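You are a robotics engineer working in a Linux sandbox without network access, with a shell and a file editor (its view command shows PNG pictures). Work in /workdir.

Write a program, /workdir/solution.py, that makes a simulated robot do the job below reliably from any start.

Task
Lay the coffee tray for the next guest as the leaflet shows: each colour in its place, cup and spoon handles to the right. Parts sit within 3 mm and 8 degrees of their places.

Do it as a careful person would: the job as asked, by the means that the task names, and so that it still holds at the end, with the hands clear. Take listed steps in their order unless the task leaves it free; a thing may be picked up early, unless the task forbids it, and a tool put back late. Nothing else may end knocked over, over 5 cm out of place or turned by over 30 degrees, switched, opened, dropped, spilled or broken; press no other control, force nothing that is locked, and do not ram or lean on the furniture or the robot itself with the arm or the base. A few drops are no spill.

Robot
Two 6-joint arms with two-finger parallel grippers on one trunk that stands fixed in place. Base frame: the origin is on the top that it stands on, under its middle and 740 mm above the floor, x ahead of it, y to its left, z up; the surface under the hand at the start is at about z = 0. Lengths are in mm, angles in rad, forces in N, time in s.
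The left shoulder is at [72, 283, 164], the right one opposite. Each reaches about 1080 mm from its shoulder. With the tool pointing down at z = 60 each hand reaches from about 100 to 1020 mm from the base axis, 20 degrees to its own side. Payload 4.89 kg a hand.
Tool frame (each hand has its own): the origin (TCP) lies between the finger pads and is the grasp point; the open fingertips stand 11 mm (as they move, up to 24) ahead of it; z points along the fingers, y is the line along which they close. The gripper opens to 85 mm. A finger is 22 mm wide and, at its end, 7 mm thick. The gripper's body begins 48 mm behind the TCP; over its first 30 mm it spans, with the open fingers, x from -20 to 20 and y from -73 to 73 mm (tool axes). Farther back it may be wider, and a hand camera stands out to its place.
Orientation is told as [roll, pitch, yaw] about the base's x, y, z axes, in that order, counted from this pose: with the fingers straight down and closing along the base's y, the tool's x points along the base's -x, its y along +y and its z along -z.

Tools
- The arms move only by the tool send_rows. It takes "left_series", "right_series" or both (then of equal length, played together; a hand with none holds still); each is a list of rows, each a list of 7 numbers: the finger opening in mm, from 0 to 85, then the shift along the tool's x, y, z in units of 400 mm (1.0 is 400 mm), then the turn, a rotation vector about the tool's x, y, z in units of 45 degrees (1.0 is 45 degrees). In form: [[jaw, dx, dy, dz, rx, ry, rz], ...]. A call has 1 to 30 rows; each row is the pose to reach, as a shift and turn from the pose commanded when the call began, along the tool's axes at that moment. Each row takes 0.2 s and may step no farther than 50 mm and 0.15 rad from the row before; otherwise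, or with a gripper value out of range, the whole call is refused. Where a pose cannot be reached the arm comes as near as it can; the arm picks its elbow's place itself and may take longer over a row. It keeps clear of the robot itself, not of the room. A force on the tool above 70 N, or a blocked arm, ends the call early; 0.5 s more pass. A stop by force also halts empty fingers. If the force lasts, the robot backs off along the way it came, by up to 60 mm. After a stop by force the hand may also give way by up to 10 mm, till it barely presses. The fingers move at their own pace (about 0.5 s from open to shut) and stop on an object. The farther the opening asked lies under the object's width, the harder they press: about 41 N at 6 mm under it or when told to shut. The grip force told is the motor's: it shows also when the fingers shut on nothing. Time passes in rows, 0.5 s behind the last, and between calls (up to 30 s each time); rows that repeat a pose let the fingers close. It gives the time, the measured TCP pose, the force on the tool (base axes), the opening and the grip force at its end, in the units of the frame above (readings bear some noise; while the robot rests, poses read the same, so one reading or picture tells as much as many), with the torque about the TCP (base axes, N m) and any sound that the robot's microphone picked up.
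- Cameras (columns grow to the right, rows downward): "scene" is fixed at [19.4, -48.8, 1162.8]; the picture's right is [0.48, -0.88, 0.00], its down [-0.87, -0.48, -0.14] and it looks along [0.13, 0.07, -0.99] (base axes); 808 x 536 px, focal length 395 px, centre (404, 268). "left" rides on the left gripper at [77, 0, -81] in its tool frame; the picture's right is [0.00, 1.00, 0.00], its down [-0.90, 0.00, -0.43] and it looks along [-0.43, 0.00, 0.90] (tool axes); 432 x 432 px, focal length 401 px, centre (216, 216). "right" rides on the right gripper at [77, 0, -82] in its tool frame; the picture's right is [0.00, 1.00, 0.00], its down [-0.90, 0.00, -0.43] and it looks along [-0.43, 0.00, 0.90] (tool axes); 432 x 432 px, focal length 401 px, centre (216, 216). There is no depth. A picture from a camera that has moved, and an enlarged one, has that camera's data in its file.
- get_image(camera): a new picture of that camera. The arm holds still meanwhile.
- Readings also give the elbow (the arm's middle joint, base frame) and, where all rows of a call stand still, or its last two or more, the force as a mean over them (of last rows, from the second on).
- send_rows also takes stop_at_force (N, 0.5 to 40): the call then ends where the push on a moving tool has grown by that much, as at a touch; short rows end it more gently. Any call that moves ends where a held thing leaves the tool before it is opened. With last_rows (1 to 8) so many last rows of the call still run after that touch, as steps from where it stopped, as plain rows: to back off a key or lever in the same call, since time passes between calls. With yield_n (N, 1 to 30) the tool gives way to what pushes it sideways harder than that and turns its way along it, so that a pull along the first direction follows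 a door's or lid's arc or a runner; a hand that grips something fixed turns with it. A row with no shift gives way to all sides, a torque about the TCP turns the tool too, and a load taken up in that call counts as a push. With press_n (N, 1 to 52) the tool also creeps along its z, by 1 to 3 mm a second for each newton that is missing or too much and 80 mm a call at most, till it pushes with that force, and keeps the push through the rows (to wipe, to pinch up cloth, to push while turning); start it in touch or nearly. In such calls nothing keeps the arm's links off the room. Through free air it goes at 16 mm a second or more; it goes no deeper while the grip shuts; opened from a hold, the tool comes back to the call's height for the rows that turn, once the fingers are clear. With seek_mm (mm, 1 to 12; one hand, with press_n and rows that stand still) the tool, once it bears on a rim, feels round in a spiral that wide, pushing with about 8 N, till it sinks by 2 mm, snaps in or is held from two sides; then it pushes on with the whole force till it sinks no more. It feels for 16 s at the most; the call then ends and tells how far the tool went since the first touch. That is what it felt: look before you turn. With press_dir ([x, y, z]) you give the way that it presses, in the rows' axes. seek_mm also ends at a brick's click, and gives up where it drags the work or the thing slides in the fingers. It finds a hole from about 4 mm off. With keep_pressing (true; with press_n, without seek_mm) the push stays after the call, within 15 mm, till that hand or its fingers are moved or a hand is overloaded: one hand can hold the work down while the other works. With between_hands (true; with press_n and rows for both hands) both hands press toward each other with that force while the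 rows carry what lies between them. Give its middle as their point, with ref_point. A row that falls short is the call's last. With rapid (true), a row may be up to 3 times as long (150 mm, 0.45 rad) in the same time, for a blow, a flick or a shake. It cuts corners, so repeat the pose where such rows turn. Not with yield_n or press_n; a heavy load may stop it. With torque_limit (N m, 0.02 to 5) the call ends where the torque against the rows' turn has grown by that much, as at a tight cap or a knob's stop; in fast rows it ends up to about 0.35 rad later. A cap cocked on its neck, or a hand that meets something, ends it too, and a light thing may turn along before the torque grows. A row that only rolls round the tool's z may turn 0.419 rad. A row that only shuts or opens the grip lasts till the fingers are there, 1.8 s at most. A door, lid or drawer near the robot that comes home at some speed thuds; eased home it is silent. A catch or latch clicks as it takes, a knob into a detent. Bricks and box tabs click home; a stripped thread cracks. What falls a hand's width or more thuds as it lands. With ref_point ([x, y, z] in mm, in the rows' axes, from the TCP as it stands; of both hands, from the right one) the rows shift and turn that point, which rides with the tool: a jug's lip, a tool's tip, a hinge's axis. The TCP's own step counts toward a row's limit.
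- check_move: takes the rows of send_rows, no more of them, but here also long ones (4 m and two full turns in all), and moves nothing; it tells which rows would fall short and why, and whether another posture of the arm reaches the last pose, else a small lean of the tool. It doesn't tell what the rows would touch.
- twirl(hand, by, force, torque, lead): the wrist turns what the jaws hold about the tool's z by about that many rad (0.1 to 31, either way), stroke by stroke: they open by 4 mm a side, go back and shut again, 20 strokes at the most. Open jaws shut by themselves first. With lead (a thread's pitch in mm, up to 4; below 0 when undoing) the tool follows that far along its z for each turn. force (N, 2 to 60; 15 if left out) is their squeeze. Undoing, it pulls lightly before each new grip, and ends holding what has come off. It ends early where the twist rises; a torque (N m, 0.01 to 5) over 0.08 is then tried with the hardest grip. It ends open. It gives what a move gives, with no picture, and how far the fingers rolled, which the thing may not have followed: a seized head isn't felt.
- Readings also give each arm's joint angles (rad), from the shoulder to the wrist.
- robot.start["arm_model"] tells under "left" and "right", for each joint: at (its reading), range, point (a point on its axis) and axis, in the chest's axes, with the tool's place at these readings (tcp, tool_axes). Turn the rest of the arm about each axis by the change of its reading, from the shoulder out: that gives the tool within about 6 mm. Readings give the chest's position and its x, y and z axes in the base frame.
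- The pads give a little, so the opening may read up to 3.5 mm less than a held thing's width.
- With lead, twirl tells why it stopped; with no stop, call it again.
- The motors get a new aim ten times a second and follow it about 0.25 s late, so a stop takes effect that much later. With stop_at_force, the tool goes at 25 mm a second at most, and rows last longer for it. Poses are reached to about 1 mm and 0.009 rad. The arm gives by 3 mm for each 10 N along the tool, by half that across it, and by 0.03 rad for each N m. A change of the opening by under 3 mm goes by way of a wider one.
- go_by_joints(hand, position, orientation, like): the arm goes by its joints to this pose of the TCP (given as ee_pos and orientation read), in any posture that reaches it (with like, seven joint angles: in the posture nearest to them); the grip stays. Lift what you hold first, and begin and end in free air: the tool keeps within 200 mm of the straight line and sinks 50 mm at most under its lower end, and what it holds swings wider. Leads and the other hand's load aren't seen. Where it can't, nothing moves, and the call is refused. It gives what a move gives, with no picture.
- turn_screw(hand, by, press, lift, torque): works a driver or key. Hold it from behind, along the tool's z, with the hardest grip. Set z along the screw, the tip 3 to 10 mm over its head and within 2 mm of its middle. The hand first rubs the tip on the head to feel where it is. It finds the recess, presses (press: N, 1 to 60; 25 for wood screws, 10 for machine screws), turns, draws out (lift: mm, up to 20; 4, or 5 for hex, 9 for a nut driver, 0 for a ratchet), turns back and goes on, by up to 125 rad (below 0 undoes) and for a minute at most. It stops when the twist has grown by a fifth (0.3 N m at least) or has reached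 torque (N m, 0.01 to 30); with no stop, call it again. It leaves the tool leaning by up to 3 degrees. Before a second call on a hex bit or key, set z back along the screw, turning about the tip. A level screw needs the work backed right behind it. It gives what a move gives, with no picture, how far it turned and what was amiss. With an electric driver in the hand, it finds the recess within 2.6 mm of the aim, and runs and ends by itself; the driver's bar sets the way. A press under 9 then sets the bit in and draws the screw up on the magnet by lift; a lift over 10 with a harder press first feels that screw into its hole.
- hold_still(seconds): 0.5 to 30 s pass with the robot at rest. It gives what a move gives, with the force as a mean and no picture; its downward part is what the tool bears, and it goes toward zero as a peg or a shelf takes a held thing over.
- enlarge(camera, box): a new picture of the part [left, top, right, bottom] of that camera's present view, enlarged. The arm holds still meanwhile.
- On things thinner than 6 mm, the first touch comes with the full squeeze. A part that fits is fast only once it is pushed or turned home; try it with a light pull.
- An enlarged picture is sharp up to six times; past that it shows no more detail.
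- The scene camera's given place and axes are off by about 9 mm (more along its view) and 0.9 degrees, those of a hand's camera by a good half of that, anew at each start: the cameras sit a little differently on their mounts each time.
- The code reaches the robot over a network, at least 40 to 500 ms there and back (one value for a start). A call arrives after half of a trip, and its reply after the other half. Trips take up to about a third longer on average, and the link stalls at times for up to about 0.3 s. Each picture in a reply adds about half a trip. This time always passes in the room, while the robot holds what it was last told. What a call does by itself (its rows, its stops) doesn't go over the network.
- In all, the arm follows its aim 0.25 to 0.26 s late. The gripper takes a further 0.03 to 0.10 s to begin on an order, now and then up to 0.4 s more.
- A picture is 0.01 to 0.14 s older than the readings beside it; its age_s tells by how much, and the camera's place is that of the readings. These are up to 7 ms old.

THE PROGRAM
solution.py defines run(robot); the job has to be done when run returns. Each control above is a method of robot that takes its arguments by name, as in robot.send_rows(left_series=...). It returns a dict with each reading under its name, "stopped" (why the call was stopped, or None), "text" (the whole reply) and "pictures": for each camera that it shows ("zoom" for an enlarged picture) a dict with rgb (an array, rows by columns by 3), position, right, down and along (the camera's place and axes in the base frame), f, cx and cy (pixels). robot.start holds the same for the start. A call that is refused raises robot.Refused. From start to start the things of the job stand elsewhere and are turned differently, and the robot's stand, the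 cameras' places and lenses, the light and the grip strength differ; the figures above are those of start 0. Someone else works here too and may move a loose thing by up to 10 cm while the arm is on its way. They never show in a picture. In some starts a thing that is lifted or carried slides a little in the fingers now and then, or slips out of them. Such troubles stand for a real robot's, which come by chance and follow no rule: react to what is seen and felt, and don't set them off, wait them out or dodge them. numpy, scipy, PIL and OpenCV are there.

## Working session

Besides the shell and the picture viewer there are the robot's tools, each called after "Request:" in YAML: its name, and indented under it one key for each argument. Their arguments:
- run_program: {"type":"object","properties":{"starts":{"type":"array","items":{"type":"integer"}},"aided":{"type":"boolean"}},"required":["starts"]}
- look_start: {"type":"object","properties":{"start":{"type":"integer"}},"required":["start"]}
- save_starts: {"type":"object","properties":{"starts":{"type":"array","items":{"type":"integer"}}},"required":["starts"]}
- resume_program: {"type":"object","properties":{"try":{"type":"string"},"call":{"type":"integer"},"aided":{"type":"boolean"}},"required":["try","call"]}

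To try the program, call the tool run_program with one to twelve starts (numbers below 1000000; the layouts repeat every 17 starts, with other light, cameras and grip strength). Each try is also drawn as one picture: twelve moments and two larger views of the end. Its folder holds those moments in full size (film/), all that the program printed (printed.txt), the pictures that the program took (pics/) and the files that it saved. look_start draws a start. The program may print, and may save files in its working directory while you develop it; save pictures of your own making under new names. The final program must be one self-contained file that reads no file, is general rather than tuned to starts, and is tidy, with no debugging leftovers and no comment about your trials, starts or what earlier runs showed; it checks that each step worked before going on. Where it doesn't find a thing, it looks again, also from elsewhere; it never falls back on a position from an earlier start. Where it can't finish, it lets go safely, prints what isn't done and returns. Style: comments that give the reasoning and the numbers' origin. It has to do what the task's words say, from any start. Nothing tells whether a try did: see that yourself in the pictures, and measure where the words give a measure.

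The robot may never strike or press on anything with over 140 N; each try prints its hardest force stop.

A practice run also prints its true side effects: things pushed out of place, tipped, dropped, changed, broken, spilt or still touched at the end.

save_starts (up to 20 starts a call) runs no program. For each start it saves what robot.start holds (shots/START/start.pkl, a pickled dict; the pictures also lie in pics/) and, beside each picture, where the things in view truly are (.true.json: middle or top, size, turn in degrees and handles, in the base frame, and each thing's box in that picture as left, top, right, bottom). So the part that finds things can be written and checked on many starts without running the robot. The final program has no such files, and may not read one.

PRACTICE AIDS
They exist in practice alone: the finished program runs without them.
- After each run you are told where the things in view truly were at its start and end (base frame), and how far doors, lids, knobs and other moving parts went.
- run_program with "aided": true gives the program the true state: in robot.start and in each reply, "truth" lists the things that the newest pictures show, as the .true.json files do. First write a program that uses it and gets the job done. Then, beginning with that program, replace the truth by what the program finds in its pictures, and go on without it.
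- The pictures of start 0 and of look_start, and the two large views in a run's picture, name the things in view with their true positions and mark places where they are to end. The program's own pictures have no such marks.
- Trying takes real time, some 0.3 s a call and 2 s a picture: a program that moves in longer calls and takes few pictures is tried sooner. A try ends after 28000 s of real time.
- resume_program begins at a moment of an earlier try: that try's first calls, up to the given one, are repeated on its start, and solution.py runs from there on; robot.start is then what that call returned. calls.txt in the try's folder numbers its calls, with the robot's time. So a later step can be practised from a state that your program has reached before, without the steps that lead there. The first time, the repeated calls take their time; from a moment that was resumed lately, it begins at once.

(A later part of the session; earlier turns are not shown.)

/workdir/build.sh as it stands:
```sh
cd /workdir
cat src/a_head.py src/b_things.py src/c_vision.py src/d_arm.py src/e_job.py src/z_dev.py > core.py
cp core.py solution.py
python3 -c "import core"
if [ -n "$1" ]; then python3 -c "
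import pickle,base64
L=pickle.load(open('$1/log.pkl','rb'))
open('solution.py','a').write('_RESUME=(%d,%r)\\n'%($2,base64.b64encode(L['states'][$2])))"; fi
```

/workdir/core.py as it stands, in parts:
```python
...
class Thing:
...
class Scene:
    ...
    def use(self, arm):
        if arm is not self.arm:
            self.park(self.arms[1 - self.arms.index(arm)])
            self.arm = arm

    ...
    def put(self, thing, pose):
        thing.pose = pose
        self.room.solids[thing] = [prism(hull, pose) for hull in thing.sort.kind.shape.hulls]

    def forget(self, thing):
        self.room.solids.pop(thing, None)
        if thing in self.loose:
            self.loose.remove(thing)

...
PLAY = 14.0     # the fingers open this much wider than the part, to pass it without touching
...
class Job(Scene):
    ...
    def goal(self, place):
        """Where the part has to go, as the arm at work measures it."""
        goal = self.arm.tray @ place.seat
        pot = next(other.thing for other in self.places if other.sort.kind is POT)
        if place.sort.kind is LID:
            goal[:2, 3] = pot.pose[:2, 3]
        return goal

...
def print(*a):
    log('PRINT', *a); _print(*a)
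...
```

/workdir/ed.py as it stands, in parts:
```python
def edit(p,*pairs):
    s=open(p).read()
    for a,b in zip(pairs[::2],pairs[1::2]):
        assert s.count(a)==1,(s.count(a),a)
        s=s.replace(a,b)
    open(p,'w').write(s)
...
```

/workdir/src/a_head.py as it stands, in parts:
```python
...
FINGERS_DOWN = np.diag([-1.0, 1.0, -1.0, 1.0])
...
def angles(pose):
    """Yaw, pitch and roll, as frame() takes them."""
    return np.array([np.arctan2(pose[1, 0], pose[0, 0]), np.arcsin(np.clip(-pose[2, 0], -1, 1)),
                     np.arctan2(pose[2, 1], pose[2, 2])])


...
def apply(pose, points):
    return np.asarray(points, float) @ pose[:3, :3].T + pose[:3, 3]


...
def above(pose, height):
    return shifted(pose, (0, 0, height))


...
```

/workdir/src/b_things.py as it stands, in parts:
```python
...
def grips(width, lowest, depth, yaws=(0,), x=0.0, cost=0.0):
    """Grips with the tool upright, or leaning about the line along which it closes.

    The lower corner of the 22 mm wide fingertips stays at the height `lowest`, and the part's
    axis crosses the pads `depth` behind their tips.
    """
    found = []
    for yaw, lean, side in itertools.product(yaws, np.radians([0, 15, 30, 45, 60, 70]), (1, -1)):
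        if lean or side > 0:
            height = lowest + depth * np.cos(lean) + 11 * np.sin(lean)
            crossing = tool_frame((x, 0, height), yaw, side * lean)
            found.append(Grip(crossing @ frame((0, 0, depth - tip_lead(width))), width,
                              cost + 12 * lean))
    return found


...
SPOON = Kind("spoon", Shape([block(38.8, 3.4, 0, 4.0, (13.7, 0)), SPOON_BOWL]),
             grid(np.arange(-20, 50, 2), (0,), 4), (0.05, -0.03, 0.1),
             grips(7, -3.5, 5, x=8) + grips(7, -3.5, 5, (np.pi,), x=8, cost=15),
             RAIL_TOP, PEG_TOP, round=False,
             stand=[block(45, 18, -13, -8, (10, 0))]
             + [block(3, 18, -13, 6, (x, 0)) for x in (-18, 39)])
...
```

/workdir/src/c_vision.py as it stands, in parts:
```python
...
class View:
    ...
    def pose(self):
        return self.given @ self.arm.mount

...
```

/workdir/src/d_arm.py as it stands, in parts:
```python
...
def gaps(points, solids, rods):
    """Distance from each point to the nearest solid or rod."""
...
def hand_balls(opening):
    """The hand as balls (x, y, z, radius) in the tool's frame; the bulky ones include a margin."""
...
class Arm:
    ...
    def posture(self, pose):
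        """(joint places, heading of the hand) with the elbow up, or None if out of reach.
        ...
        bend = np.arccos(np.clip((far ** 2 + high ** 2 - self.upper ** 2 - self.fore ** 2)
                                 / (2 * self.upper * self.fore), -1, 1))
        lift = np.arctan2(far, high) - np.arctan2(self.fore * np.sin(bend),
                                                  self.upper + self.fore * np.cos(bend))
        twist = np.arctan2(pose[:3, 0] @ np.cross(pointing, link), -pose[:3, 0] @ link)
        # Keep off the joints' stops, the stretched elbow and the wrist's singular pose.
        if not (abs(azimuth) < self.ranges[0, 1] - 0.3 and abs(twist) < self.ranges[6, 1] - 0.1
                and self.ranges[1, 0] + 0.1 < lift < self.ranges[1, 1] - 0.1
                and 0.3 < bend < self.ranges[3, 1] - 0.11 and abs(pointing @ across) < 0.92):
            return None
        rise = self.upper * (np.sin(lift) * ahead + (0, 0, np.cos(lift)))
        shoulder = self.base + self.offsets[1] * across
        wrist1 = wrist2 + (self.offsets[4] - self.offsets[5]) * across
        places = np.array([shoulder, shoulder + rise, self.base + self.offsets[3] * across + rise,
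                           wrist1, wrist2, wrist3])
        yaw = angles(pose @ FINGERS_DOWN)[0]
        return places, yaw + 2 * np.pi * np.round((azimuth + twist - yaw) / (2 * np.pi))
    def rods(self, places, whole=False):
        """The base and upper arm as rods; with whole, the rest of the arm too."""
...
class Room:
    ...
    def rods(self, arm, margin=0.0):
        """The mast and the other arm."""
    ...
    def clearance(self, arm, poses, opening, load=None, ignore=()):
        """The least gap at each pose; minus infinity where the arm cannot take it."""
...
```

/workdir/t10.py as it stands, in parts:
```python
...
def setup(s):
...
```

```bash
cd /workdir && cat t10.py; echo ------; cat t11.py; echo -----; cat dv.py; echo ----; cat t12.py; cat ed.py
```

```text
from t5 import *
import json,core
class Fake:
    class Refused(Exception): pass
    def __init__(s,start):
        s.start=start;s.r={k:v for k,v in start.items()};s.rows=0
    def send_rows(s,**kw):
        for n in('left','right'):
            if n+'_series' in kw:
                r,p,y=s.r[n+'_orientation'];P=tool_frame(s.r[n+'_ee_pos'],y,p,r);prev=np.eye(4)
                for row in kw[n+'_series']:
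                    row=np.array(row);st=np.eye(4);st[:3,3]=row[1:4]*400;st[:3,:3]=Rotation.from_rotvec(row[4:]*np.pi/4).as_matrix()
                    assert norm(st[:3,3]-prev[:3,3])<50 and norm(rotvec(inv(prev)@st))<.15;prev=st;s.rows+=1
                P=P@st;y,p,r=angles(P@FINGERS_DOWN);s.r[n+'_ee_pos']=P[:3,3];s.r[n+'_orientation']=[r,p,y];s.r[n+'_grip_width']=row[0]
        s.r['stopped']=None;return s.r
def world(s):
    th=[]
    for c in('scene','left','right'):
        for t in json.load(open('shots/%d/pics/000_%s.true.json'%(s,c)))['things']:
            if not any(u['name']==t['name'] and u['centre']==t['centre'] for u in th): th.append(t)
    return th
def setup(s):
    rb=Fake(pickle.load(open('shots/%d/start.pkl'%s,'rb')));job=Job(rb);th=world(s)
    tr=[t for t in th if t['name']=='coffee tray']
    if not tr:
        p=[t['centre'] for t in th if t['name']=='tea packet'];sp=[t['centre'] for t in th if t['name']=='espresso spoon']
        c=(np.mean(p,0)[:2]-(22,-330)) if len(p)==3 else (np.mean(sp,0)[:2]-(-81,273));tr=[{'centre':c}]
    tr=tr[0];tray=frame((*tr['centre'][:2],0));job.set_tray(tray)
    lf=([t for t in th if t['name']=='leaflet']+[{'centre':tray[:2,3]+(250,0),'yaw':-90}])[0];lp=frame((*lf['centre'][:2],0),np.radians(lf['yaw']+90))@frame((-96.5,0,0))
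    job.room.solids['leaflet']=[leaflet_solid(lp)]
    job.room.solids["wall"] = [prism(block(100, 3000, 0, 3000, (AREA_X[1] + 100, 0)), tray)]
    job.room.solids["beyond"] = [prism(block(500, 500, 0, height, (0, AREA_Y[1] + 500 + gap)), tray) for gap, height in ((5, 115), (180, 320))]
    for a in job.arms:
        a.glide(shifted(a.pose, (-60, 0, 400 - a.pose[2, 3])), 40)
        if norm(tray[:2,3]-a.base[:2])<800: a.tray=tray
    T=truths(th)
    for kind,seats in STEPS:
        so=Sort(kind,None)
        for x,y in seats: job.places.append(Place(kind.name,so,frame((x,y,kind.floor),HANDLE_RIGHT)))
        for k,p in T:
            if k is kind:
                if k is SPOON: p[2,3]=13
                t=Thing(so,p);job.loose.append(t);job.put(t,p);job.room.solids.setdefault("stands", []).extend(prism(q,p) for q in kind.stand)
    return rb,job
if __name__=='__main__':
  last=[None];core.log=lambda *a:last.__setitem__(0,a)
  for s in map(int,sys.argv[1:]):
    rb,job=setup(s);out=[];t0=time.time()
    for pl in job.places:
        c=[t for t in job.loose if t.sort is pl.sort]
        if not c:
            if pl.sort.kind is POT: pl.thing=Thing(pl.sort,job.tray@pl.seat)
            out.append(pl.name[:3]+'?');continue
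        t=c[0];k=t.sort.kind
        try:
            P_=job.choose(t,pl);grip,pose,spin=P_.grip,P_.pose,P_.spin;arm=job.arm;arm.opening=grip.width+PLAY
            job.room.travel(arm,above(pose,70));arm.glide(pose);arm.opening=arm.width=grip.width;held=inv(pose)@t.pose
            arm.load=np.c_[apply(held,k.points),np.zeros(len(k.points))];job.forget(t);arm.glide(above(pose,22+max((q[:,2].max() for q in k.stand),default=0)))
            G=job.goal(pl)@spin@inv(held);r=job.room.route(arm,above(G,k.brim-k.floor+HOVER))
            hi=max((q@held)[2,3] for q in r);arm.follow(r);arm.glide(G);pl.thing=t;job.put(t,G@held);job.let_go(grip.width)
            out.append('%s:%s c%.0f p%.0f h%.0f n%d'%(pl.name[:3],arm.name[0],last[0][2],last[0][3][0][1],hi,len(r)))
        except (Mishap,TypeError) as e:
            out.append('%s:FAIL(%s %s)'%(pl.name,e,t.pose[:2,3]));job.forget(t);job.arm.load=np.zeros((0,4));job.arm.glide(above(job.arm.aim,80))
            if k is POT: pl.thing=t
    print(s,'%.0fs'%(time.time()-t0),' | '.join(out))
------
from t10 import *
core.log=lambda *a:None
def why(job,arm,pose,opening):
    room=job.room;balls=np.vstack([hand_balls(opening),arm.load]);po=arm.posture(pose)
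    if not po: return 'unreachable'
    pl=po[0];hand=apply(pose,balls[:,:3]);body=np.vstack([hand,pl[4:],np.linspace(pl[2],pl[3],6)]);rad=np.r_[balls[:,3],[58]*8]
    res=[]
    for o,g in room.solids.items():
        d=gaps(body,g,[])-rad;res.append((d.min().round(1),o if isinstance(o,str) else o.sort.kind.name,int(d.argmin())))
    for i,r in enumerate(room.rods(arm,30)):
        d=gaps(body,[],[r])-rad;res.append((d.min().round(1),'rod%d'%i,int(d.argmin())))
    for i,r in enumerate(arm.rods(pl)):
        d=gaps(hand,[],[r])-balls[:,3];res.append((d.min().round(1),'own%d'%i,int(d.argmin())))
    return [(float(a),b,c) for a,b,c in sorted(res)[:2]]
orig=Room.route
def route(self,arm,goal):
    r=orig(self,arm,goal)
    if r is None:
        print('NO ROUTE',arm.name,arm.aim[:3,3],np.degrees(angles(arm.aim@FINGERS_DOWN)),goal[:3,3],np.degrees(angles(goal@FINGERS_DOWN)))
        for p in(arm.aim,goal):
            for h in(0,15,40,100,200): print('   ',h,why(job,arm,above(p,h),max(arm.opening,arm.width)))
    return r
Room.route=route
src=open('t10.py').read().split("if __name__=='__main__':")[1]
exec('if 1:'+src)
-----
import pickle,time,glob,sys,os
import numpy as np
from core import *
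import core
from mont import mont
np.set_printoptions(precision=2, suppress=True, linewidth=170)
class R: pass
class Run:
    def __init__(s,d):
        s.d=d;s.L=pickle.load(open(d+'/log.pkl','rb'));r=R();r.start=s.L['start'] if 'left' in s.L['start'].get('pictures',{}) and 'arm_model' in s.L['start'] else pickle.load(open('shots/%d/start.pkl'%(int(d.split('start')[-1])%17),'rb'));s.robot=r
        s.arms={n:Arm(r,n) for n in('left','right')};s.views=s.L['views'];s.calls=s.L['calls']
        s.mount={};s.tray={}
        for v in s.views:
            s.mount[v['arm']]=v['mount']
            if v['tray'] is not None: s.tray[v['arm']]=v['tray']
        for n,m in s.mount.items(): s.arms[n].mount=m
    def put(s,name,tool,width=85):
        a=s.arms[name];a.pose=a.aim=tool;a.width=width;a.tray=s.tray.get(name);return a
    def V(s,i):
        v=s.views[i];w=View(v['picture'],s.put(v['arm'],v['tool'],v['width']));w.index=i;return w
    def idx(s,caller,arm=None): return [i for i,v in enumerate(s.views) if caller in v['caller'] and arm in(None,v['arm'])]
def draw(view,items,scale=1):
    im=cv2.resize(view.rgb.astype(np.uint8),None,fx=scale,fy=scale,interpolation=cv2.INTER_CUBIC)
    for shape,pose,label in items:
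        pts,_=outline(shape,pose,view)
        px=(view.project(apply(pose,pts))+.5)*scale
        for q in px: cv2.circle(im,(int(q[0]),int(q[1])),0 if scale<2 else 1,(255,255,0),-1)
        if label and len(px): cv2.putText(im,label,(int(px[:,0].min()),int(px[:,1].min())-3),0,.4,(255,255,0))
    return im
----
from t5 import *
r=Run(sys.argv[1]);idx=list(map(int,sys.argv[2:]))
ims=[]
for i in idx:
    V=r.V(i);T=truths(r.views[i]['truth'] or [])
    ims.append(draw(V,[(k.shape,p,'%s %.2f'%(k.name[:4],score_of(V,k.shape,p))) for k,p in T if V.shows(p[:3,3])]))
mont(ims,'v/m.png',4,labels=idx)
def edit(p,*pairs):
    s=open(p).read()
    for a,b in zip(pairs[::2],pairs[1::2]):
        assert s.count(a)==1,(s.count(a),a)
        s=s.replace(a,b)
    open(p,'w').write(s)
def cut(p,a,b,new):
    s=open(p).read();i=s.index(a);j=s.index(b,i) if b else len(s)
    open(p,'w').write(s[:i]+new+s[j:])
```

```bash
cd /workdir && cat > t24.py <<'E'
from t10 import *
core.log=lambda *a:None
rb,job=setup(0)
arm=job.arms[0];job.use(arm)
print(arm.ranges, arm.upper, arm.fore, arm.hand, arm.wrist, arm.offsets)
t=[t for t in job.loose if t.sort.kind is SPOON]
for th in t:
    print(th.pose[:3,3],np.degrees(angles(th.pose)))
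    for g in SPOON.grips:
        p=th.pose@g.pose
        po=arm.posture(p)
        c=job.room.clearance(arm,[p,above(p,8),above(p,70)],g.width+PLAY,np.zeros((0,4)),(th,))
        print(np.degrees(angles(p@FINGERS_DOWN)).round(),c.round(1))
E
python3 t24.py
```

```text
[[-2.97  2.97]
 [-1.66  1.95]
 [ 0.    0.  ]
 [ 0.03  2.86]
 [-1.15  4.76]
 [-2.97  2.97]
 [-3.05  3.05]] 425.07707106455643 392.02057245474185 242.00000000000006 99.97976000000008 [   0.   -138.03 -138.03   -7.02   -7.04 -134.03 -133.96]
[207. 363.  13.] [-90.   0.   0.]
[-90.  -0.   0.] [ -inf  -inf -20.7]
[-90.  15.   0.] [-inf -inf 33.6]
[-90. -15.   0.] [-inf -inf -inf]
[-90.  30.   0.] [-inf -inf 59.2]
[-90. -30.   0.] [-inf -inf -inf]
[-90.  45.   0.] [ 6.1  9.4 62.1]
[-90. -45.   0.] [-inf -inf -inf]
[-90.  60.   0.] [ 1.7  8.3 61.9]
[-90. -60.   0.] [-inf -inf -inf]
[-90.  70.   0.] [-9.6 -1.6 60.4]
[-90. -70.   0.] [-inf -inf -inf]
[90. -0.  0.] [ -inf  -inf -20.7]
[90. 15.  0.] [-inf -inf -inf]
[ 90. -15.   0.] [-inf -inf 33.6]
[90. 30.  0.] [ -inf  -inf -87.6]
[ 90. -30.   0.] [-inf -inf 59.2]
[90. 45.  0.] [ -inf  -inf -79.4]
[ 90. -45.   0.] [-12.3  -4.3  57.7]
[90. 60.  0.] [ -inf  -inf -64.4]
[ 90. -60.   0.] [-42.1 -34.1  21.9]
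[90. 70.  0.] [-62.8 -68.2 -55.7]
[ 90. -70.   0.] [-47.9 -46.   -1.9]
[243. 363.  13.] [-90.   0.   0.]
[-90.  -0.   0.] [-inf -inf 29.6]
[-90.  15.   0.] [-inf -inf 61.5]
[-90. -15.   0.] [ -inf  -inf -55.5]
[-90.  30.   0.] [ 6.  11.6 62. ]
[-90. -30.   0.] [ -inf  -inf -37.7]
[-90.  45.   0.] [ 6.1  9.4 62.1]
[-90. -45.   0.] [ -inf  -inf -40.5]
[-90.  60.   0.] [ 1.7  8.3 61.9]
[-90. -60.   0.] [-inf -inf -inf]
[-90.  70.   0.] [-9.6 -1.6 60.4]
[-90. -70.   0.] [-inf -inf -inf]
[90. -0.  0.] [-inf -inf 29.6]
[90. 15.  0.] [ -inf  -inf -55.5]
[ 90. -15.   0.] [-inf -inf 61.5]
[90. 30.  0.] [ -inf  -inf -37.7]
[ 90. -30.   0.] [ 6.  11.6 62. ]
[90. 45.  0.] [ -inf  -inf -40.5]
[ 90. -45.   0.] [-6.3  1.7 57.7]
[90. 60.  0.] [-39.6 -41.  -31.9]
[ 90. -60.   0.] [-42.1 -34.1  21.9]
[90. 70.  0.] [-62.  -54.  -22.7]
[ 90. -70.   0.] [-65.9 -57.9   4.1]
```

```bash
cd /workdir && cat > t24.py <<'E'
from t10 import *
core.log=lambda *a:None
rb,job=setup(0)
arm=job.arms[0];job.use(arm)
for pl in job.places:
    if pl.sort.kind is SPOON: continue
    c=[t for t in job.loose if t.sort is pl.sort]
    if c: job.forget(c[0])
    pl.thing=Thing(pl.sort,job.tray@pl.seat);job.put(pl.thing,pl.thing.pose)
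def why(job,arm,pose,opening,ig):
    room=job.room;balls=hand_balls(opening);po=arm.posture(pose)
    if not po: return 'unreachable'
    pl=po[0];hand=apply(pose,balls[:,:3]);body=np.vstack([hand,pl[1:3],np.linspace(pl[2],pl[3],6)[1:],pl[4:]]);rad=np.r_[balls[:,3],[88]*2,[58]*7]
    res=[]
    for o,g in room.solids.items():
        if o in ig: continue
        d=gaps(body,g,[])-rad;res.append((d.min().round(1),o if isinstance(o,str) else o.sort.kind.name,int(d.argmin())))
    for i,r in enumerate(room.rods(arm,30)):
        d=gaps(body,[],[r])-rad;res.append((d.min().round(1),'rod%d'%i,int(d.argmin())))
    for i,r in enumerate(arm.rods(pl)):
        d=gaps(hand,[],[r])-balls[:,3];res.append((d.min().round(1),'own%d'%i,int(d.argmin())))
    return [(float(a),b,c) for a,b,c in sorted(res)[:2]]
t=[t for t in job.loose if t.sort.kind is SPOON]
for pl in job.places[-2:]:
  print(job.goal(pl)[:3,3])
  for g in SPOON.grips[:11]:
        p=job.goal(pl)@g.pose
        print(np.degrees(angles(p@FINGERS_DOWN)).round(),why(job,arm,p,g.width+PLAY,()),why(job,arm,t[0].pose@g.pose,g.width+PLAY,(t[0],)))
print(len(hand_balls(20)))
E
python3 t24.py
```

```text
[253.8 -17.4  26.5]
[-90.  -0.   0.] [(5.3, 'tray', 6), (13.0, 'milk pot', 25)] unreachable
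[-90.  15.   0.] [(6.0, 'tray', 6), (10.2, 'milk pot', 25)] unreachable
[-90. -15.   0.] [(6.0, 'tray', 14), (13.1, 'milk pot', 33)] unreachable
[-90.  30.   0.] [(6.5, 'tray', 6), (8.9, 'milk pot', 25)] unreachable
[-90. -30.   0.] [(-6.4, 'cup', 0), (6.0, 'tray', 32)] unreachable
[-90.  45.   0.] [(6.3, 'milk pot', 34), (6.6, 'tray', 6)] [(-7.8, 'cup', 2), (6.1, 'stands', 6)]
[-90. -45.   0.] [(-40.0, 'cup', 0), (4.4, 'tray', 32)] unreachable
[-90.  60.   0.] [(-1.3, 'milk pot', 34), (2.1, 'tray', 9)] [(-27.6, 'cup', 2), (1.7, 'stands', 9)]
[-90. -60.   0.] [(-42.6, 'cup', 0), (-28.6, 'tray', 0)] unreachable
[-90.  70.   0.] [(-2.1, 'milk pot', 34), (-1.4, 'tray', 18)] [(-38.2, 'cup', 3), (-14.8, 'cup', 5)]
[-90. -70.   0.] [(-52.4, 'tray', 0), (-38.5, 'cup', 0)] unreachable
[220.8 -17.4  26.5]
[-90.  -0.   0.] [(5.3, 'tray', 6), (30.7, 'milk pot', 34)] unreachable
[-90.  15.   0.] [(6.0, 'tray', 6), (28.9, 'milk pot', 34)] unreachable
[-90. -15.   0.] [(6.0, 'tray', 14), (22.7, 'cup', 0)] unreachable
[-90.  30.   0.] [(6.5, 'tray', 6), (28.9, 'milk pot', 34)] unreachable
[-90. -30.   0.] [(-6.4, 'cup', 0), (6.0, 'tray', 32)] unreachable
[-90.  45.   0.] [(6.6, 'tray', 6), (28.9, 'milk pot', 34)] [(-7.8, 'cup', 2), (6.1, 'stands', 6)]
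[-90. -45.   0.] [(-31.3, 'cup', 0), (1.2, 'tray', 0)] unreachable
[-90.  60.   0.] [(2.1, 'tray', 9), (14.1, 'rod4', 46)] [(-27.6, 'cup', 2), (1.7, 'stands', 9)]
[-90. -60.   0.] [(-31.6, 'cup', 0), (-28.6, 'tray', 0)] unreachable
[-90.  70.   0.] [(-1.4, 'tray', 18), (0.1, 'rod4', 46)] [(-38.2, 'cup', 3), (-14.8, 'cup', 5)]
[-90. -70.   0.] [(-52.4, 'tray', 0), (-30.9, 'cup', 2)] unreachable
38
```

```bash
cd /workdir && python3 - <<'E'
from ed import *
edit('src/b_things.py','np.radians([0, 15, 30, 45, 60, 70])','np.radians([0, 15, 30, 37, 45, 60, 70])')
edit('src/d_arm.py','self.ranges[3, 1] - 0.11','self.ranges[3, 1] - 0.095')
E
sh build.sh; (python3 t10.py 0 1 2 3 4 5 6 7 8 > a.out & python3 t10.py 9 10 11 12 13 14 15 16 > b.out; wait); grep -o '^[0-9]* \|[a-z ]*:FAIL([^)]*)\|spo:[^|]*' a.out b.out | tr '\n' ' ' | sed 's/[ab].out://g'
```

```text
0  spo:l c9 p37 h84 n18  spo:l c10 p30 h84 n18 1  2  spo:l c4 p15 h84 n18  spo:l c4 p-0 h84 n18 3  spo:l c4 p15 h84 n18  spo:l c4 p-0 h84 n18 4  spo:l c1 p-0 h84 n18  spo:l c4 p-0 h84 n18 5  spo:l c4 p15 h84 n18  spo:l c4 p-0 h84 n18 6  spo:l c7 p30 h84 n18  spo:l c7 p15 h84 n18 7  spo:l c4 p15 h84 n18  spo:l c4 p-0 h84 n18 8  spo:l c8 p30 h84 n18  spo:l c7 p15 h84 n18 9  10  spo:l c4 p15 h84 n18  spo:l c6 p15 h84 n18 11  12  spo:l c1 p-0 h54 n17  spo:l c3 p-0 h84 n18 13  spo:l c1 p-0 h54 n17  14  spo:l c4 p15 h84 n18  spo:l c4 p-0 h84 n18 15  spo:l c7 p30 h84 n18  spo:l c9 p30 h84 n18 16  spo:l c1 p-0 h84 n18  spo:l c4 p-0 h84 n18 
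```

Request:
run_program:
  starts: [0]
  aided: true

```text
start 0: the program ran to its end; ended at 1252 s after 521 calls; force stops 0; side effects: none; picture: runs/013_start0/film.png
truly, at the start (base frame, mm): tea packet middle [328.0, -240.0, 38.0], turned -90.0 degrees; tea packet middle [373.0, -240.0, 38.0], turned -90.0 degrees; tea packet middle [283.0, -240.0, 38.0], turned -90.0 degrees; coffee capsule middle [427.0, -285.0, 15.0], turned -105.0 degrees; coffee capsule middle [194.0, -186.0, 15.0], turned 5.0 degrees; coffee capsule middle [389.0, -139.0, 15.0], turned -18.0 degrees; milk pot middle [170.0, -253.0, 14.0], turned -43.0 degrees; milk pot middle [316.0, -344.0, 14.0], turned -136.0 degrees; sugar pot middle [3.0, 207.0, 22.0], turned -48.0 degrees; sugar pot lid middle [453.0, 467.0, 14.0], turned -20.0 degrees; espresso cup middle [400.0, 358.0, 28.0], turned -53.0 degrees; espresso cup middle [343.0, 495.0, 28.0], turned 109.0 degrees; espresso spoon middle [207.0, 363.0, 15.0], turned -90.0 degrees; espresso spoon middle [243.0, 363.0, 15.0], turned -90.0 degrees; leaflet middle [584.0, 119.0, 133.0], turned -90.0 degrees; coffee tray middle [306.0, 90.0, 19.0], turned -90.0 degrees
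truly, at the end (base frame, mm): coffee capsule middle [318.0, 229.0, 24.0], turned 76.0 degrees; coffee capsule middle [318.0, 177.0, 24.0], turned -60.0 degrees; coffee capsule middle [317.0, 124.0, 24.0], turned 5.0 degrees; coffee capsule middle [317.0, 73.0, 24.0], turned -3.0 degrees; milk pot middle [303.0, -50.0, 23.0], turned -57.0 degrees; milk pot middle [301.0, 4.0, 23.0], turned -101.0 degrees; sugar pot middle [372.0, -36.0, 31.0], turned -3.0 degrees; sugar pot lid middle [372.0, -36.0, 60.0], turned -80.0 degrees; espresso cup middle [390.0, 373.0, 27.0], turned -53.0 degrees; espresso cup middle [243.0, 208.0, 37.0], turned -90.0 degrees; espresso spoon middle [253.0, -18.0, 33.0], turned -90.0 degrees; coffee tray middle [305.0, 89.0, 19.0], turned -90.0 degrees; leaflet middle [584.0, 119.0, 133.0], turned -90.0 degrees
solution.py:429: RuntimeWarning: invalid value encountered in divide
  return (match * seen).sum(-1) / np.maximum(seen.sum(-1), share * weights.sum())
 220)
  File "solution.py", line 1047, in look_at
    return self.look_from(arm, poses, target[None])
           ~~~~~~~~~~~~~~^^^^^^^^^^^^^^^^^^^^^^^^^^
  File "solution.py", line 1036, in look_from
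    return arm.look()
           ~~~~~~~~^^
  File "solution.py", line 852, in look
    return View(self.robot.get_image(camera=self.name)["pictures"][self.name], self)
                ~~~~~~~~~~~~~~~~~~~~^^^^^^^^^^^^^^^^^^
  File "solution.py", line 1616, in g
    if s.n > _MAX: raise SystemError("too many calls")
                   ^^^^^^^^^^^^^^^^^^^^^^^^^^^^^^^^^^^
SystemError: too many calls

real 1407 cpu 209 views 159
```

```bash
cd /workdir && grep -v checkpoint runs/013_start0/dev.txt | cut -c1-170 | head -230
```

```text
  10.0 tray 0.81 [300.83  91.55   0.  ]
  37.2 right 6 0.89 [305.81  89.58   0.  ] -0.0001 [ 0.74  5.3  -2.4 ] [ 1.16 -5.22 -5.11]
  40.5 leaflet 0.97 0.98 [583.86 119.59   0.  ]
  40.5 tea packet [ 0.34 -1.5  -0.11]
  40.5 tea packet [-0.82 -0.87 -0.62]
  40.5 tea packet [ 1.48 -0.17 -0.7 ]
  40.5 capsule [ 0.71  0.94 -0.45]
  40.5 capsule [-0.63  0.53 -0.44]
  40.5 capsule [ 0.85 -1.01 -0.47]
  40.5 capsule [ 0.2  -0.05 -1.24]
  73.5 left 6 0.95 [306.09  89.91   0.  ] 0.0002 [ 0.4   1.45 -3.25] [-1.95 -0.65 10.69]
  77.5      handle 0.38 0.16
  77.5      handle 0.53 0.15
  77.5    seen 15 sugar pot 0.73 [434.46 456.83]
  77.5      handle 0.31 0.16
  77.5    zoom 16 cup 0.63 0.63 [393.39 367.53]
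  77.5    seen 15 cup 0.63 [393.39 367.53]
  77.5      handle 0.35 0.15
  77.5    zoom 17 cup 0.62 0.63 [346.2  485.34]
  77.5    seen 15 cup 0.63 [346.2  485.34]
  77.5    zoom 18 spoon 0.6 0.69 [206.24 362.25]
  77.5    seen 15 spoon 0.69 [206.24 362.25]
  77.5    zoom 19 spoon 0.58 0.68 [242.68 363.3 ]
  77.5    seen 15 spoon 0.68 [242.68 363.3 ]
  85.5    zoom 21 lid 0.29 0.22 [ -1.58 215.3 ]
  92.4    seen 22 capsule 0.82 [ 388.59 -137.74]
 100.8    zoom 24 lid 0.27 0.13 [  0.36 216.76]
 108.0      handle 0.22 0.03
 108.0      handle 0.53 0.18
 108.0    seen 25 lid 0.75 [453.4  468.06]
 120.0    seen 26 milk pot 0.93 [ 316.11 -344.76]
 120.0    seen 26 capsule 0.73 [ 426.3  -285.97]
 120.0    seen 26 tea packet 0.71 [ 283.14 -240.2 ]
 120.0    seen 26 capsule 0.69 [ 194.56 -186.24]
 120.0    zoom 27 tea packet 0.62 0.69 [ 327.65 -240.53]
 120.0    seen 26 tea packet 0.69 [ 327.65 -240.53]
 120.0    zoom 28 tea packet 0.58 0.67 [ 372.34 -240.54]
 120.0    seen 26 tea packet 0.67 [ 372.34 -240.54]
 120.0    zoom 29 milk pot 0.52 0.55 [ 170.09 -253.23]
 120.0    seen 26 milk pot 0.55 [ 170.09 -253.23]
 127.1    seen 30 capsule 0.86 [   2.58 -271.13]
 147.9    seen 33 sugar pot 0.83 [  2.9  207.86]
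 147.9    seen 33 lid 0.69 [ -8.58 237.72]
 147.9 == tea packet 1
 147.9 plan right 1.0 (array([90., -0.,  0.]), array([90., -0.,  0.]))
 155.3   close 34 0.85 [ 327.68 -240.38    5.  ] [0.04 0.16] -90.0 TRUE-est [0.3 0.4 0.1] yaw 0.0 tilt 0
 160.4   grip 8.9 [-0.78 -0.02 -1.1 ]
 166.8      in hand 0.80 [0.6 0.3 0. ] 0.0 | 0.80 [0.5 0.3 0.2] 0.1 | 0.87 [0.6 0.3 0.1] 0.2 |
 166.8   held 35 0.8 [0.57 0.28 0.04] [-0.  0. -0.] 8.9 TRUE-est [0.6 0.4 0.1] yaw -0.1 tilt 0
 166.8   tray 1.0 [-0.08  0.01] -0.0
 170.2   over [ 0.29  0.21 20.56] [ 0.11  0.08 20.52]
 172.0   down True [ 0.59  0.01 16.46]
 176.1    call 76 send_rows STOPPED stopped in row 3 (right hand): it sank and bears again, or is held from two sides; the commanded pose is now the measured one
 176.1    call 76 SAYS ['the right tool went since the first touch: [-0.7, -0.8, -16.1]']
 176.1   seek [ 0.29 -0.39  0.16]
 181.3   tray 1.0 [-0.18 -0.08] -0.0
 181.3   laid 36 0.85 [0.14 0.08] -0.7 TRUE-est [1.  0.3 0.1] yaw 0.7 tilt 0
 181.3 == tea packet 2
 181.3 plan right 1.1 (array([90., -0.,  0.]), array([90., -0.,  0.]))
 186.8   close 37 0.86 [ 372.49 -240.53    5.  ] [0.14 0.02] -90.1 TRUE-est [0.5 0.5 0.1] yaw 0.1 tilt 0
 191.9   grip 8.8 [-2.33 -0.21 -0.9 ]
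 197.5      in hand 0.67 [0.3 0.3 0. ] -0.0 | 0.70 [0.3 0.3 0.1] -0.0 | 0.81 [ 9.2  0.3 -3.4] 11.8 |
 197.5   held 38 0.81 [ 9.24  0.29 -3.41] [ 0.  11.8 -0. ] 8.8 TRUE-est [ 0.8  2.8 -2.4] yaw -0.3 tilt 0
 197.5   tray 0.98 [-0.22 -0.09] -0.04
 200.9   over [ 0.3   0.77 21.94] [ 0.13  0.34 21.14]
 203.1   down True [ 0.5  -0.43 15.14]
 216.4    call 93 SAYS ['the right tool went since the first touch: [0.1, -8.2, -3.2]']
 216.4   seek [ 0.8  -9.13 12.04]
 220.9 refind tray 0.67966152337487
 220.9 TRAY MOVED [-0.49  0.16] 0.07
 228.9      in hand 0.52 [-0.5  0.2 -0.1] -0.0 | 0.73 [-8.   0.2  6.8] 0.0 | 0.71 [-8.8  0.2  5.7] -5.9 |
 228.9   held 40 0.73 [-7.97  0.21  6.78] [0. 0. 0.] 8.8 TRUE-est [ 0.5 -5.5  2.8] yaw -0.0 tilt 12
 228.9   tray 0.99 [-0.    0.12] -0.02
 232.1   over [-0.37  0.1  20.44] [-0.14  0.04 20.48]
 235.2   down True [0.13 0.4  6.44]
 240.9   tray 0.99 [-0.21  0.12] 0.07
 240.9   laid 41 0.82 [0.17 0.98] -1.0 TRUE-est [0.6 0.2 0.1] yaw 0.9 tilt 0
 240.9 == tea packet 3
 240.9 plan right 1.0 (array([90., -0.,  0.]), array([90., -0.,  0.]))
 246.2   close 42 0.83 [ 282.57 -240.76    5.  ] [-0.56 -0.56] -90.0 TRUE-est [0.4 0.8 0.1] yaw 0.0 tilt 0
 251.2   grip 9.0 [ 1.04 -0.43 -0.7 ]
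 256.6      in hand 0.71 [0.1 0.4 0.1] 0.1 | 0.71 [-0.1  0.5  0.4] 0.1 | 0.79 [0.2 0.5 1.6] 3.1 |
 256.6   held 43 0.71 [0.09 0.44 0.11] [0.  0.1 0. ] 9.0 TRUE-est [0.6 1.1 0.7] yaw -0.2 tilt 0
 256.6   tray 0.92 [-0.13 -0.01] 0.02
 259.9   over [ 0.12 -0.5  20.5 ] [ 0.05 -0.2  20.5 ]
 263.8   down True [-1.08  0.8  -0.3 ]
 269.0   tray 1.0 [ 0.03 -0.04] 0.05
 269.0   laid 44 0.82 [-0.56  0.95] 0.2 TRUE-est [0.2 0.2 0.1] yaw -0.2 tilt 0
 269.0 == capsule 1
 269.0 plan right 7.9 (array([105.,  30.,   0.]), array([-165.,   30.,    0.]))
 276.4   close 45 0.91 [   2.53 -271.73    0.  ] [-0.05 -0.59] -90.0 TRUE-est [0.5 0.7 0.7] yaw  tilt 0
 281.7   grip 26.8 [ 0.18  1.21 -1.08]
 289.4      in hand 0.79 [-0.6  0.2 -0. ] -0.0 | 0.92 [-2.2  0.8  2.5] -0.0 | 0.92 [-2.2  0.8  2.5] -0.0 |
 289.4   held 46 0.92 [-2.24  0.77  2.46] [-0. -0. -0.] 26.8 TRUE-est [-0.3  1.1  2.7] yaw  tilt 0
 289.4   tray 0.99 [ 0.63 -0.59] -0.01
 292.6   over [ 0.49  1.08 11.55] [ 0.19  0.42 11.52]
 295.5   down True [ 1.69 -0.92 -3.35]
 300.3   tray 0.94 [ 0.69 -0.48] 0.04
 300.3 TRAY MOVED [ 0.69 -0.49] -0.01
 300.3   laid 47 0.0 [0. 0.] 0.0 TRUE-est [0.1 0.7 0.2] yaw  tilt 0
 300.3 MISHAP it does not sit in its place
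 302.8      handle 0.4 0.2
 349.2      handle 0.41 0.15
 349.2      handle 0.53 0.15
 349.2      handle 0.41 0.15
 349.2      handle 0.53 0.15
 371.5      handle 0.52 0.2
 371.5      handle 0.53 0.2
 395.9      handle 0.66 0.12
 395.9      handle 0.34 0.27
 395.9      handle 0.66 0.12
 413.5    seen 62 lid 0.81 [ -9.94 237.59]
 413.5 NOT FOUND
 413.5 == capsule 2
 413.5 plan right 0.1 (array([15., -0.,  0.]), array([60., -0.,  0.]))
 422.8   close 63 0.91 [ 426.61 -285.53    0.  ] [0.31 0.45] -90.0 TRUE-est [0.4 0.5 0.7] yaw  tilt 0
 428.2   grip 27.6 [ 0.61 -0.32  0.68]
 434.9      in hand 0.80 [ 0.5 -0.   0.1] -0.0 | 0.87 [ 0.  -0.1  0.9] -0.0 | 0.83 [-0.  -0.1  0.7] -0.8 |
 434.9   held 64 0.87 [ 0.02 -0.09  0.88] [-0. -0. -0.] 27.6 TRUE-est [0.5 0.2 1. ] yaw  tilt 0
 434.9   tray 0.85 [-0.66  0.5 ] 0.1
 438.0   over [-0.49 -0.63 11.42] [-0.19 -0.25 11.47]
 440.8   down True [-0.09  0.17 -1.08]
 445.9   tray 0.91 [-0.9   0.59] 0.07
 445.9 TRAY MOVED [-0.9   0.59] 0.02
 445.9   laid 65 0.0 [0. 0.] 0.0 TRUE-est [1.  0.1 0.2] yaw  tilt 0
 445.9 MISHAP it does not sit in its place
 482.2      handle 0.41 0.16
 482.2      handle 0.53 0.18
 482.2      handle 0.5 0.15
 482.2      handle 0.41 0.16
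 509.5      handle 0.5 0.2
 523.0      handle 0.48 0.05
 523.0      handle 0.47 0.19
 523.0      handle 0.47 0.02
 523.0 NOT FOUND
 523.0 == capsule 3
 528.3 plan right 0.1 (array([60., -0.,  0.]), array([60., -0.,  0.]))
 537.6   close 78 0.91 [ 193.8 -186.1    0. ] [-0.76  0.13] -90.0 TRUE-est [0.2 0.1 0.7] yaw  tilt 0
 543.1   grip 27.0 [-0.25 -0.43 -1.02]
 548.9      in hand 0.84 [0.2 0.  0.1] -0.0 | 0.79 [-0.1 -0.   0.5] -0.0 | 0.80 [-0.1 -0.   0.4] -0.1 |
 548.9   held 79 0.84 [0.18 0.02 0.1 ] [ 0. -0. -0.] 27.0 TRUE-est [0.4 0.4 0.6] yaw  tilt 0
 548.9   tray 0.82 [0.51 0.12] 0.1
 552.1   over [ 0.08 -0.35 12.4 ] [ 0.03 -0.14 11.85]
 555.0   down True [-0.02 -1.45  0.4 ]
 560.1   tray 0.81 [ 0.33 -0.11] 0.09
 560.1   laid 80 0.0 [0. 0.] 0.0 TRUE-est [ 0.9 -0.9  0.2] yaw  tilt 0
 560.1 MISHAP it does not sit in its place
 596.0      handle 0.37 0.16
 596.0      handle 0.44 0.16
 596.0      handle 0.45 0.16
 596.0      handle 0.37 0.16
 633.9      handle 0.47 0.14
 633.9      handle 0.46 0.14
 633.9      handle 0.61 0.17
 633.9 NOT FOUND
 633.9 == capsule 4
 639.4 plan right 0.1 (array([45., -0.,  0.]), array([60., -0.,  0.]))
 647.5   close 93 0.95 [ 388.46 -139.07    0.  ] [-0.13 -1.34] -90.0 TRUE-est [0.5 0.1 0.7] yaw  tilt 0
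 652.8   grip 27.5 [-0.01 -0.19  0.28]
 657.3      in hand 0.55 [ 0.2 -0.1  0. ] -0.0 | 0.85 [-0.6 -0.2  1.8] -0.0 | 0.86 [-0.  -0.1 -1.2] -5.8 |
 657.3   held 94 0.85 [-0.62 -0.2   1.8 ] [-0. -0. -0.] 27.5 TRUE-est [-0.2 -0.3  2. ] yaw  tilt 1
 657.3   tray 0.89 [0.36 0.  ] 0.07
 660.5   over [-0.25  0.07 12.3 ] [-0.1   0.02 11.81]
 662.3   down True [ 0.35 -0.73  7.7 ]
 668.2    call 267 send_rows STOPPED stopped in row 3 (right hand): it sank and bears again, or is held from two sides; the commanded pose is now the measured one
 668.2    call 267 SAYS ['the right tool went since the first touch: [1.1, -0.3, -8.4]']
 668.2   seek [ 1.35 -1.03 -1.  ]
 673.4   tray 0.82 [ 0.43 -1.63] 0.1
 673.4 TRAY MOVED [ 0.43 -1.63] 0.03
 673.4   laid 95 0.0 [0. 0.] 0.0 TRUE-est [0.4 0.8 0.2] yaw  tilt 0
 673.4 MISHAP it does not sit in its place
 687.4    zoom 99 capsule 0.32 0.0 [ 51.36 -11.83]
 715.6      handle 0.38 0.16
 715.6      handle 0.43 0.17
 715.6      handle 0.43 0.17
 715.6      handle 0.37 0.16
 735.0      handle 0.51 0.21
 735.0    zoom 107 capsule 0.33 0.0 [391.86 398.26]
 745.9      handle 0.49 0.14
 745.9      handle 0.48 0.14
 745.9      handle 0.53 0.18
 759.7 NOT FOUND
 759.7 == milk pot 1
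 759.7 plan right 0.2 (array([15., -0.,  0.]), array([45., -0.,  0.]))
 769.0   close 111 0.79 [ 315.87 -344.59    0.  ] [-0.24  0.18] -90.0 TRUE-est [ 0.1  0.6 -0.3] yaw  tilt 0
 774.3   grip 36.9 [ 0.69  0.38 -0.69]
 779.7      in hand 0.81 [ 1.3 -0.2  0.2] 0.0 | 0.90 [-0.3 -0.2  1.8] 0.0 | 0.90 [-0.3 -0.2  1.8] 0.0 |
 779.7   held 112 0.9 [-0.25 -0.2   1.82] [-0.  0.  0.] 36.9 TRUE-est [0.3 0.7 0.5] yaw  tilt 0
 779.7   tray 0.86 [0.46 0.36] 0.04
 783.0   over [ 0.33  0.22 11.18] [ 0.17  0.12 11.33]
 786.0   down True [-0.77 -0.38 -0.52]
 791.2   tray 0.77 [0.16 0.26] 0.13
 791.2   laid 113 0.99 [-1.06 -0.35] 0.0 TRUE-est [ 0.4  0.1 -0.8] yaw  tilt 0
 791.2 == milk pot 2
 791.2 plan right 4.3 (array([60., 15.,  0.]), array([45., 15.,  0.]))
 797.4   close 114 0.84 [ 169.69 -253.4     0.  ] [-0.4  -0.17] -90.0 TRUE-est [ 0.3  0.4 -0.3] yaw  tilt 0
 802.6   grip 36.9 [0.41 1.18 0.19]
 808.1      in hand 0.93 [0.5 0.1 0.2] 0.1 | 0.94 [0.3 0.1 0.4] 0.1 | 0.94 [0.5 0.  0.4] 0.5 |
 808.1   held 115 0.93 [0.47 0.05 0.16] [-0.   0.1  0. ] 36.9 TRUE-est [0.9 0.3 0.6] yaw  tilt 1
 808.1   tray 0.88 [0.  0.3] 0.15
 811.3   over [ 0.05 -0.82 11.66] [ 0.02 -0.32 11.56]
 814.2   down True [ 0.55  0.78 -0.44]
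 819.0   tray 0.82 [0.21 0.19] 0.1
 819.0   laid 116 0.98 [0.91 0.88] 0.0 TRUE-est [ 0.3  0.9 -0.8] yaw  tilt 0
 819.0 == sugar pot
 825.5 plan left 3.2 (array([-105.,   15.,    0.]), array([-60.,  15.,   0.]))
 836.3   close 117 0.84 [  3.31 207.19   0.  ] [ 0.42 -0.67] -90.0 TRUE-est [-0.3 -0.2  0.2] yaw  tilt 0
 842.1   grip 49.6 [-0.09 -0.15  0.42]
 848.8      in hand 0.79 [-0.1  0.2  0.1] -0.0 | 0.78 [-0.2  0.2  0.1] -0.0 | 0.78 [-0.2  0.2  0.1] -0.1 |
 848.8   held 118 0.79 [-0.12  0.17  0.05] [-0. -0. -0.] 49.6 TRUE-est [-0.8  0.2  0.9] yaw  tilt 0
 848.8   tray 0.99 [0.42 0.19] 0.09
 852.5   over [ 1.32  0.38 11.22] [ 0.52  0.15 11.39]
 854.2   down True [1.22 0.58 7.72]
 857.3    call 349 send_rows STOPPED stopped in row 3 (left hand): it sank and bears again, or is held from two sides; the commanded pose is now the measured one
 857.3    call 349 SAYS ['the left tool went since the first touch: [0.1, 0.0, -8.3]']
 857.3   seek [ 1.52  0.58 -0.48]
 862.2   tray 0.95 [0.36 0.4 ] 0.1
 862.2   laid 119 0.9 [1.15 0.89] -0.0 TRUE-est [-0.2 -0.6 -0.3] yaw  tilt 0
 862.2 == lid
 862.2 plan left 0.1 (array([ 0., -0.,  0.]), array([-60.,  -0.,   0.]))
 869.7   close 120 0.79 [453.4  467.03   0.  ] [-0.   -1.03] -90.0 TRUE-est [-0.4 -0.   0.7] yaw  tilt 0
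 874.9   grip 16.5 [-1.5   0.27 -0.81]
 882.0      in hand 0.72 [-0.3 -0.2  0. ] 0.0 | 0.72 [-0.3 -0.3  0. ] 0.1 | 0.72 [ 0.1 -0.2 -0.5] 0.7 |
 882.0   held 121 0.72 [-0.27 -0.24  0.01] [0. 0. 0.] 16.5 TRUE-est [0.3 0.2 0.3] yaw  tilt 0
 882.0   tray 0.99 [0.13 0.14] 0.11
 885.1   over [-0.03 -0.95  8.39] [-0.01 -0.37  8.76]
 887.7   down True [-0.03 -1.05 -1.01]
 892.8   tray 0.96 [0.43 0.33] 0.13
 892.8   laid 122 0.93 [-0.15 -0.57] -0.0 TRUE-est [-0.1 -0.  -0.5] yaw  tilt 0
 892.8 == cup 1
```

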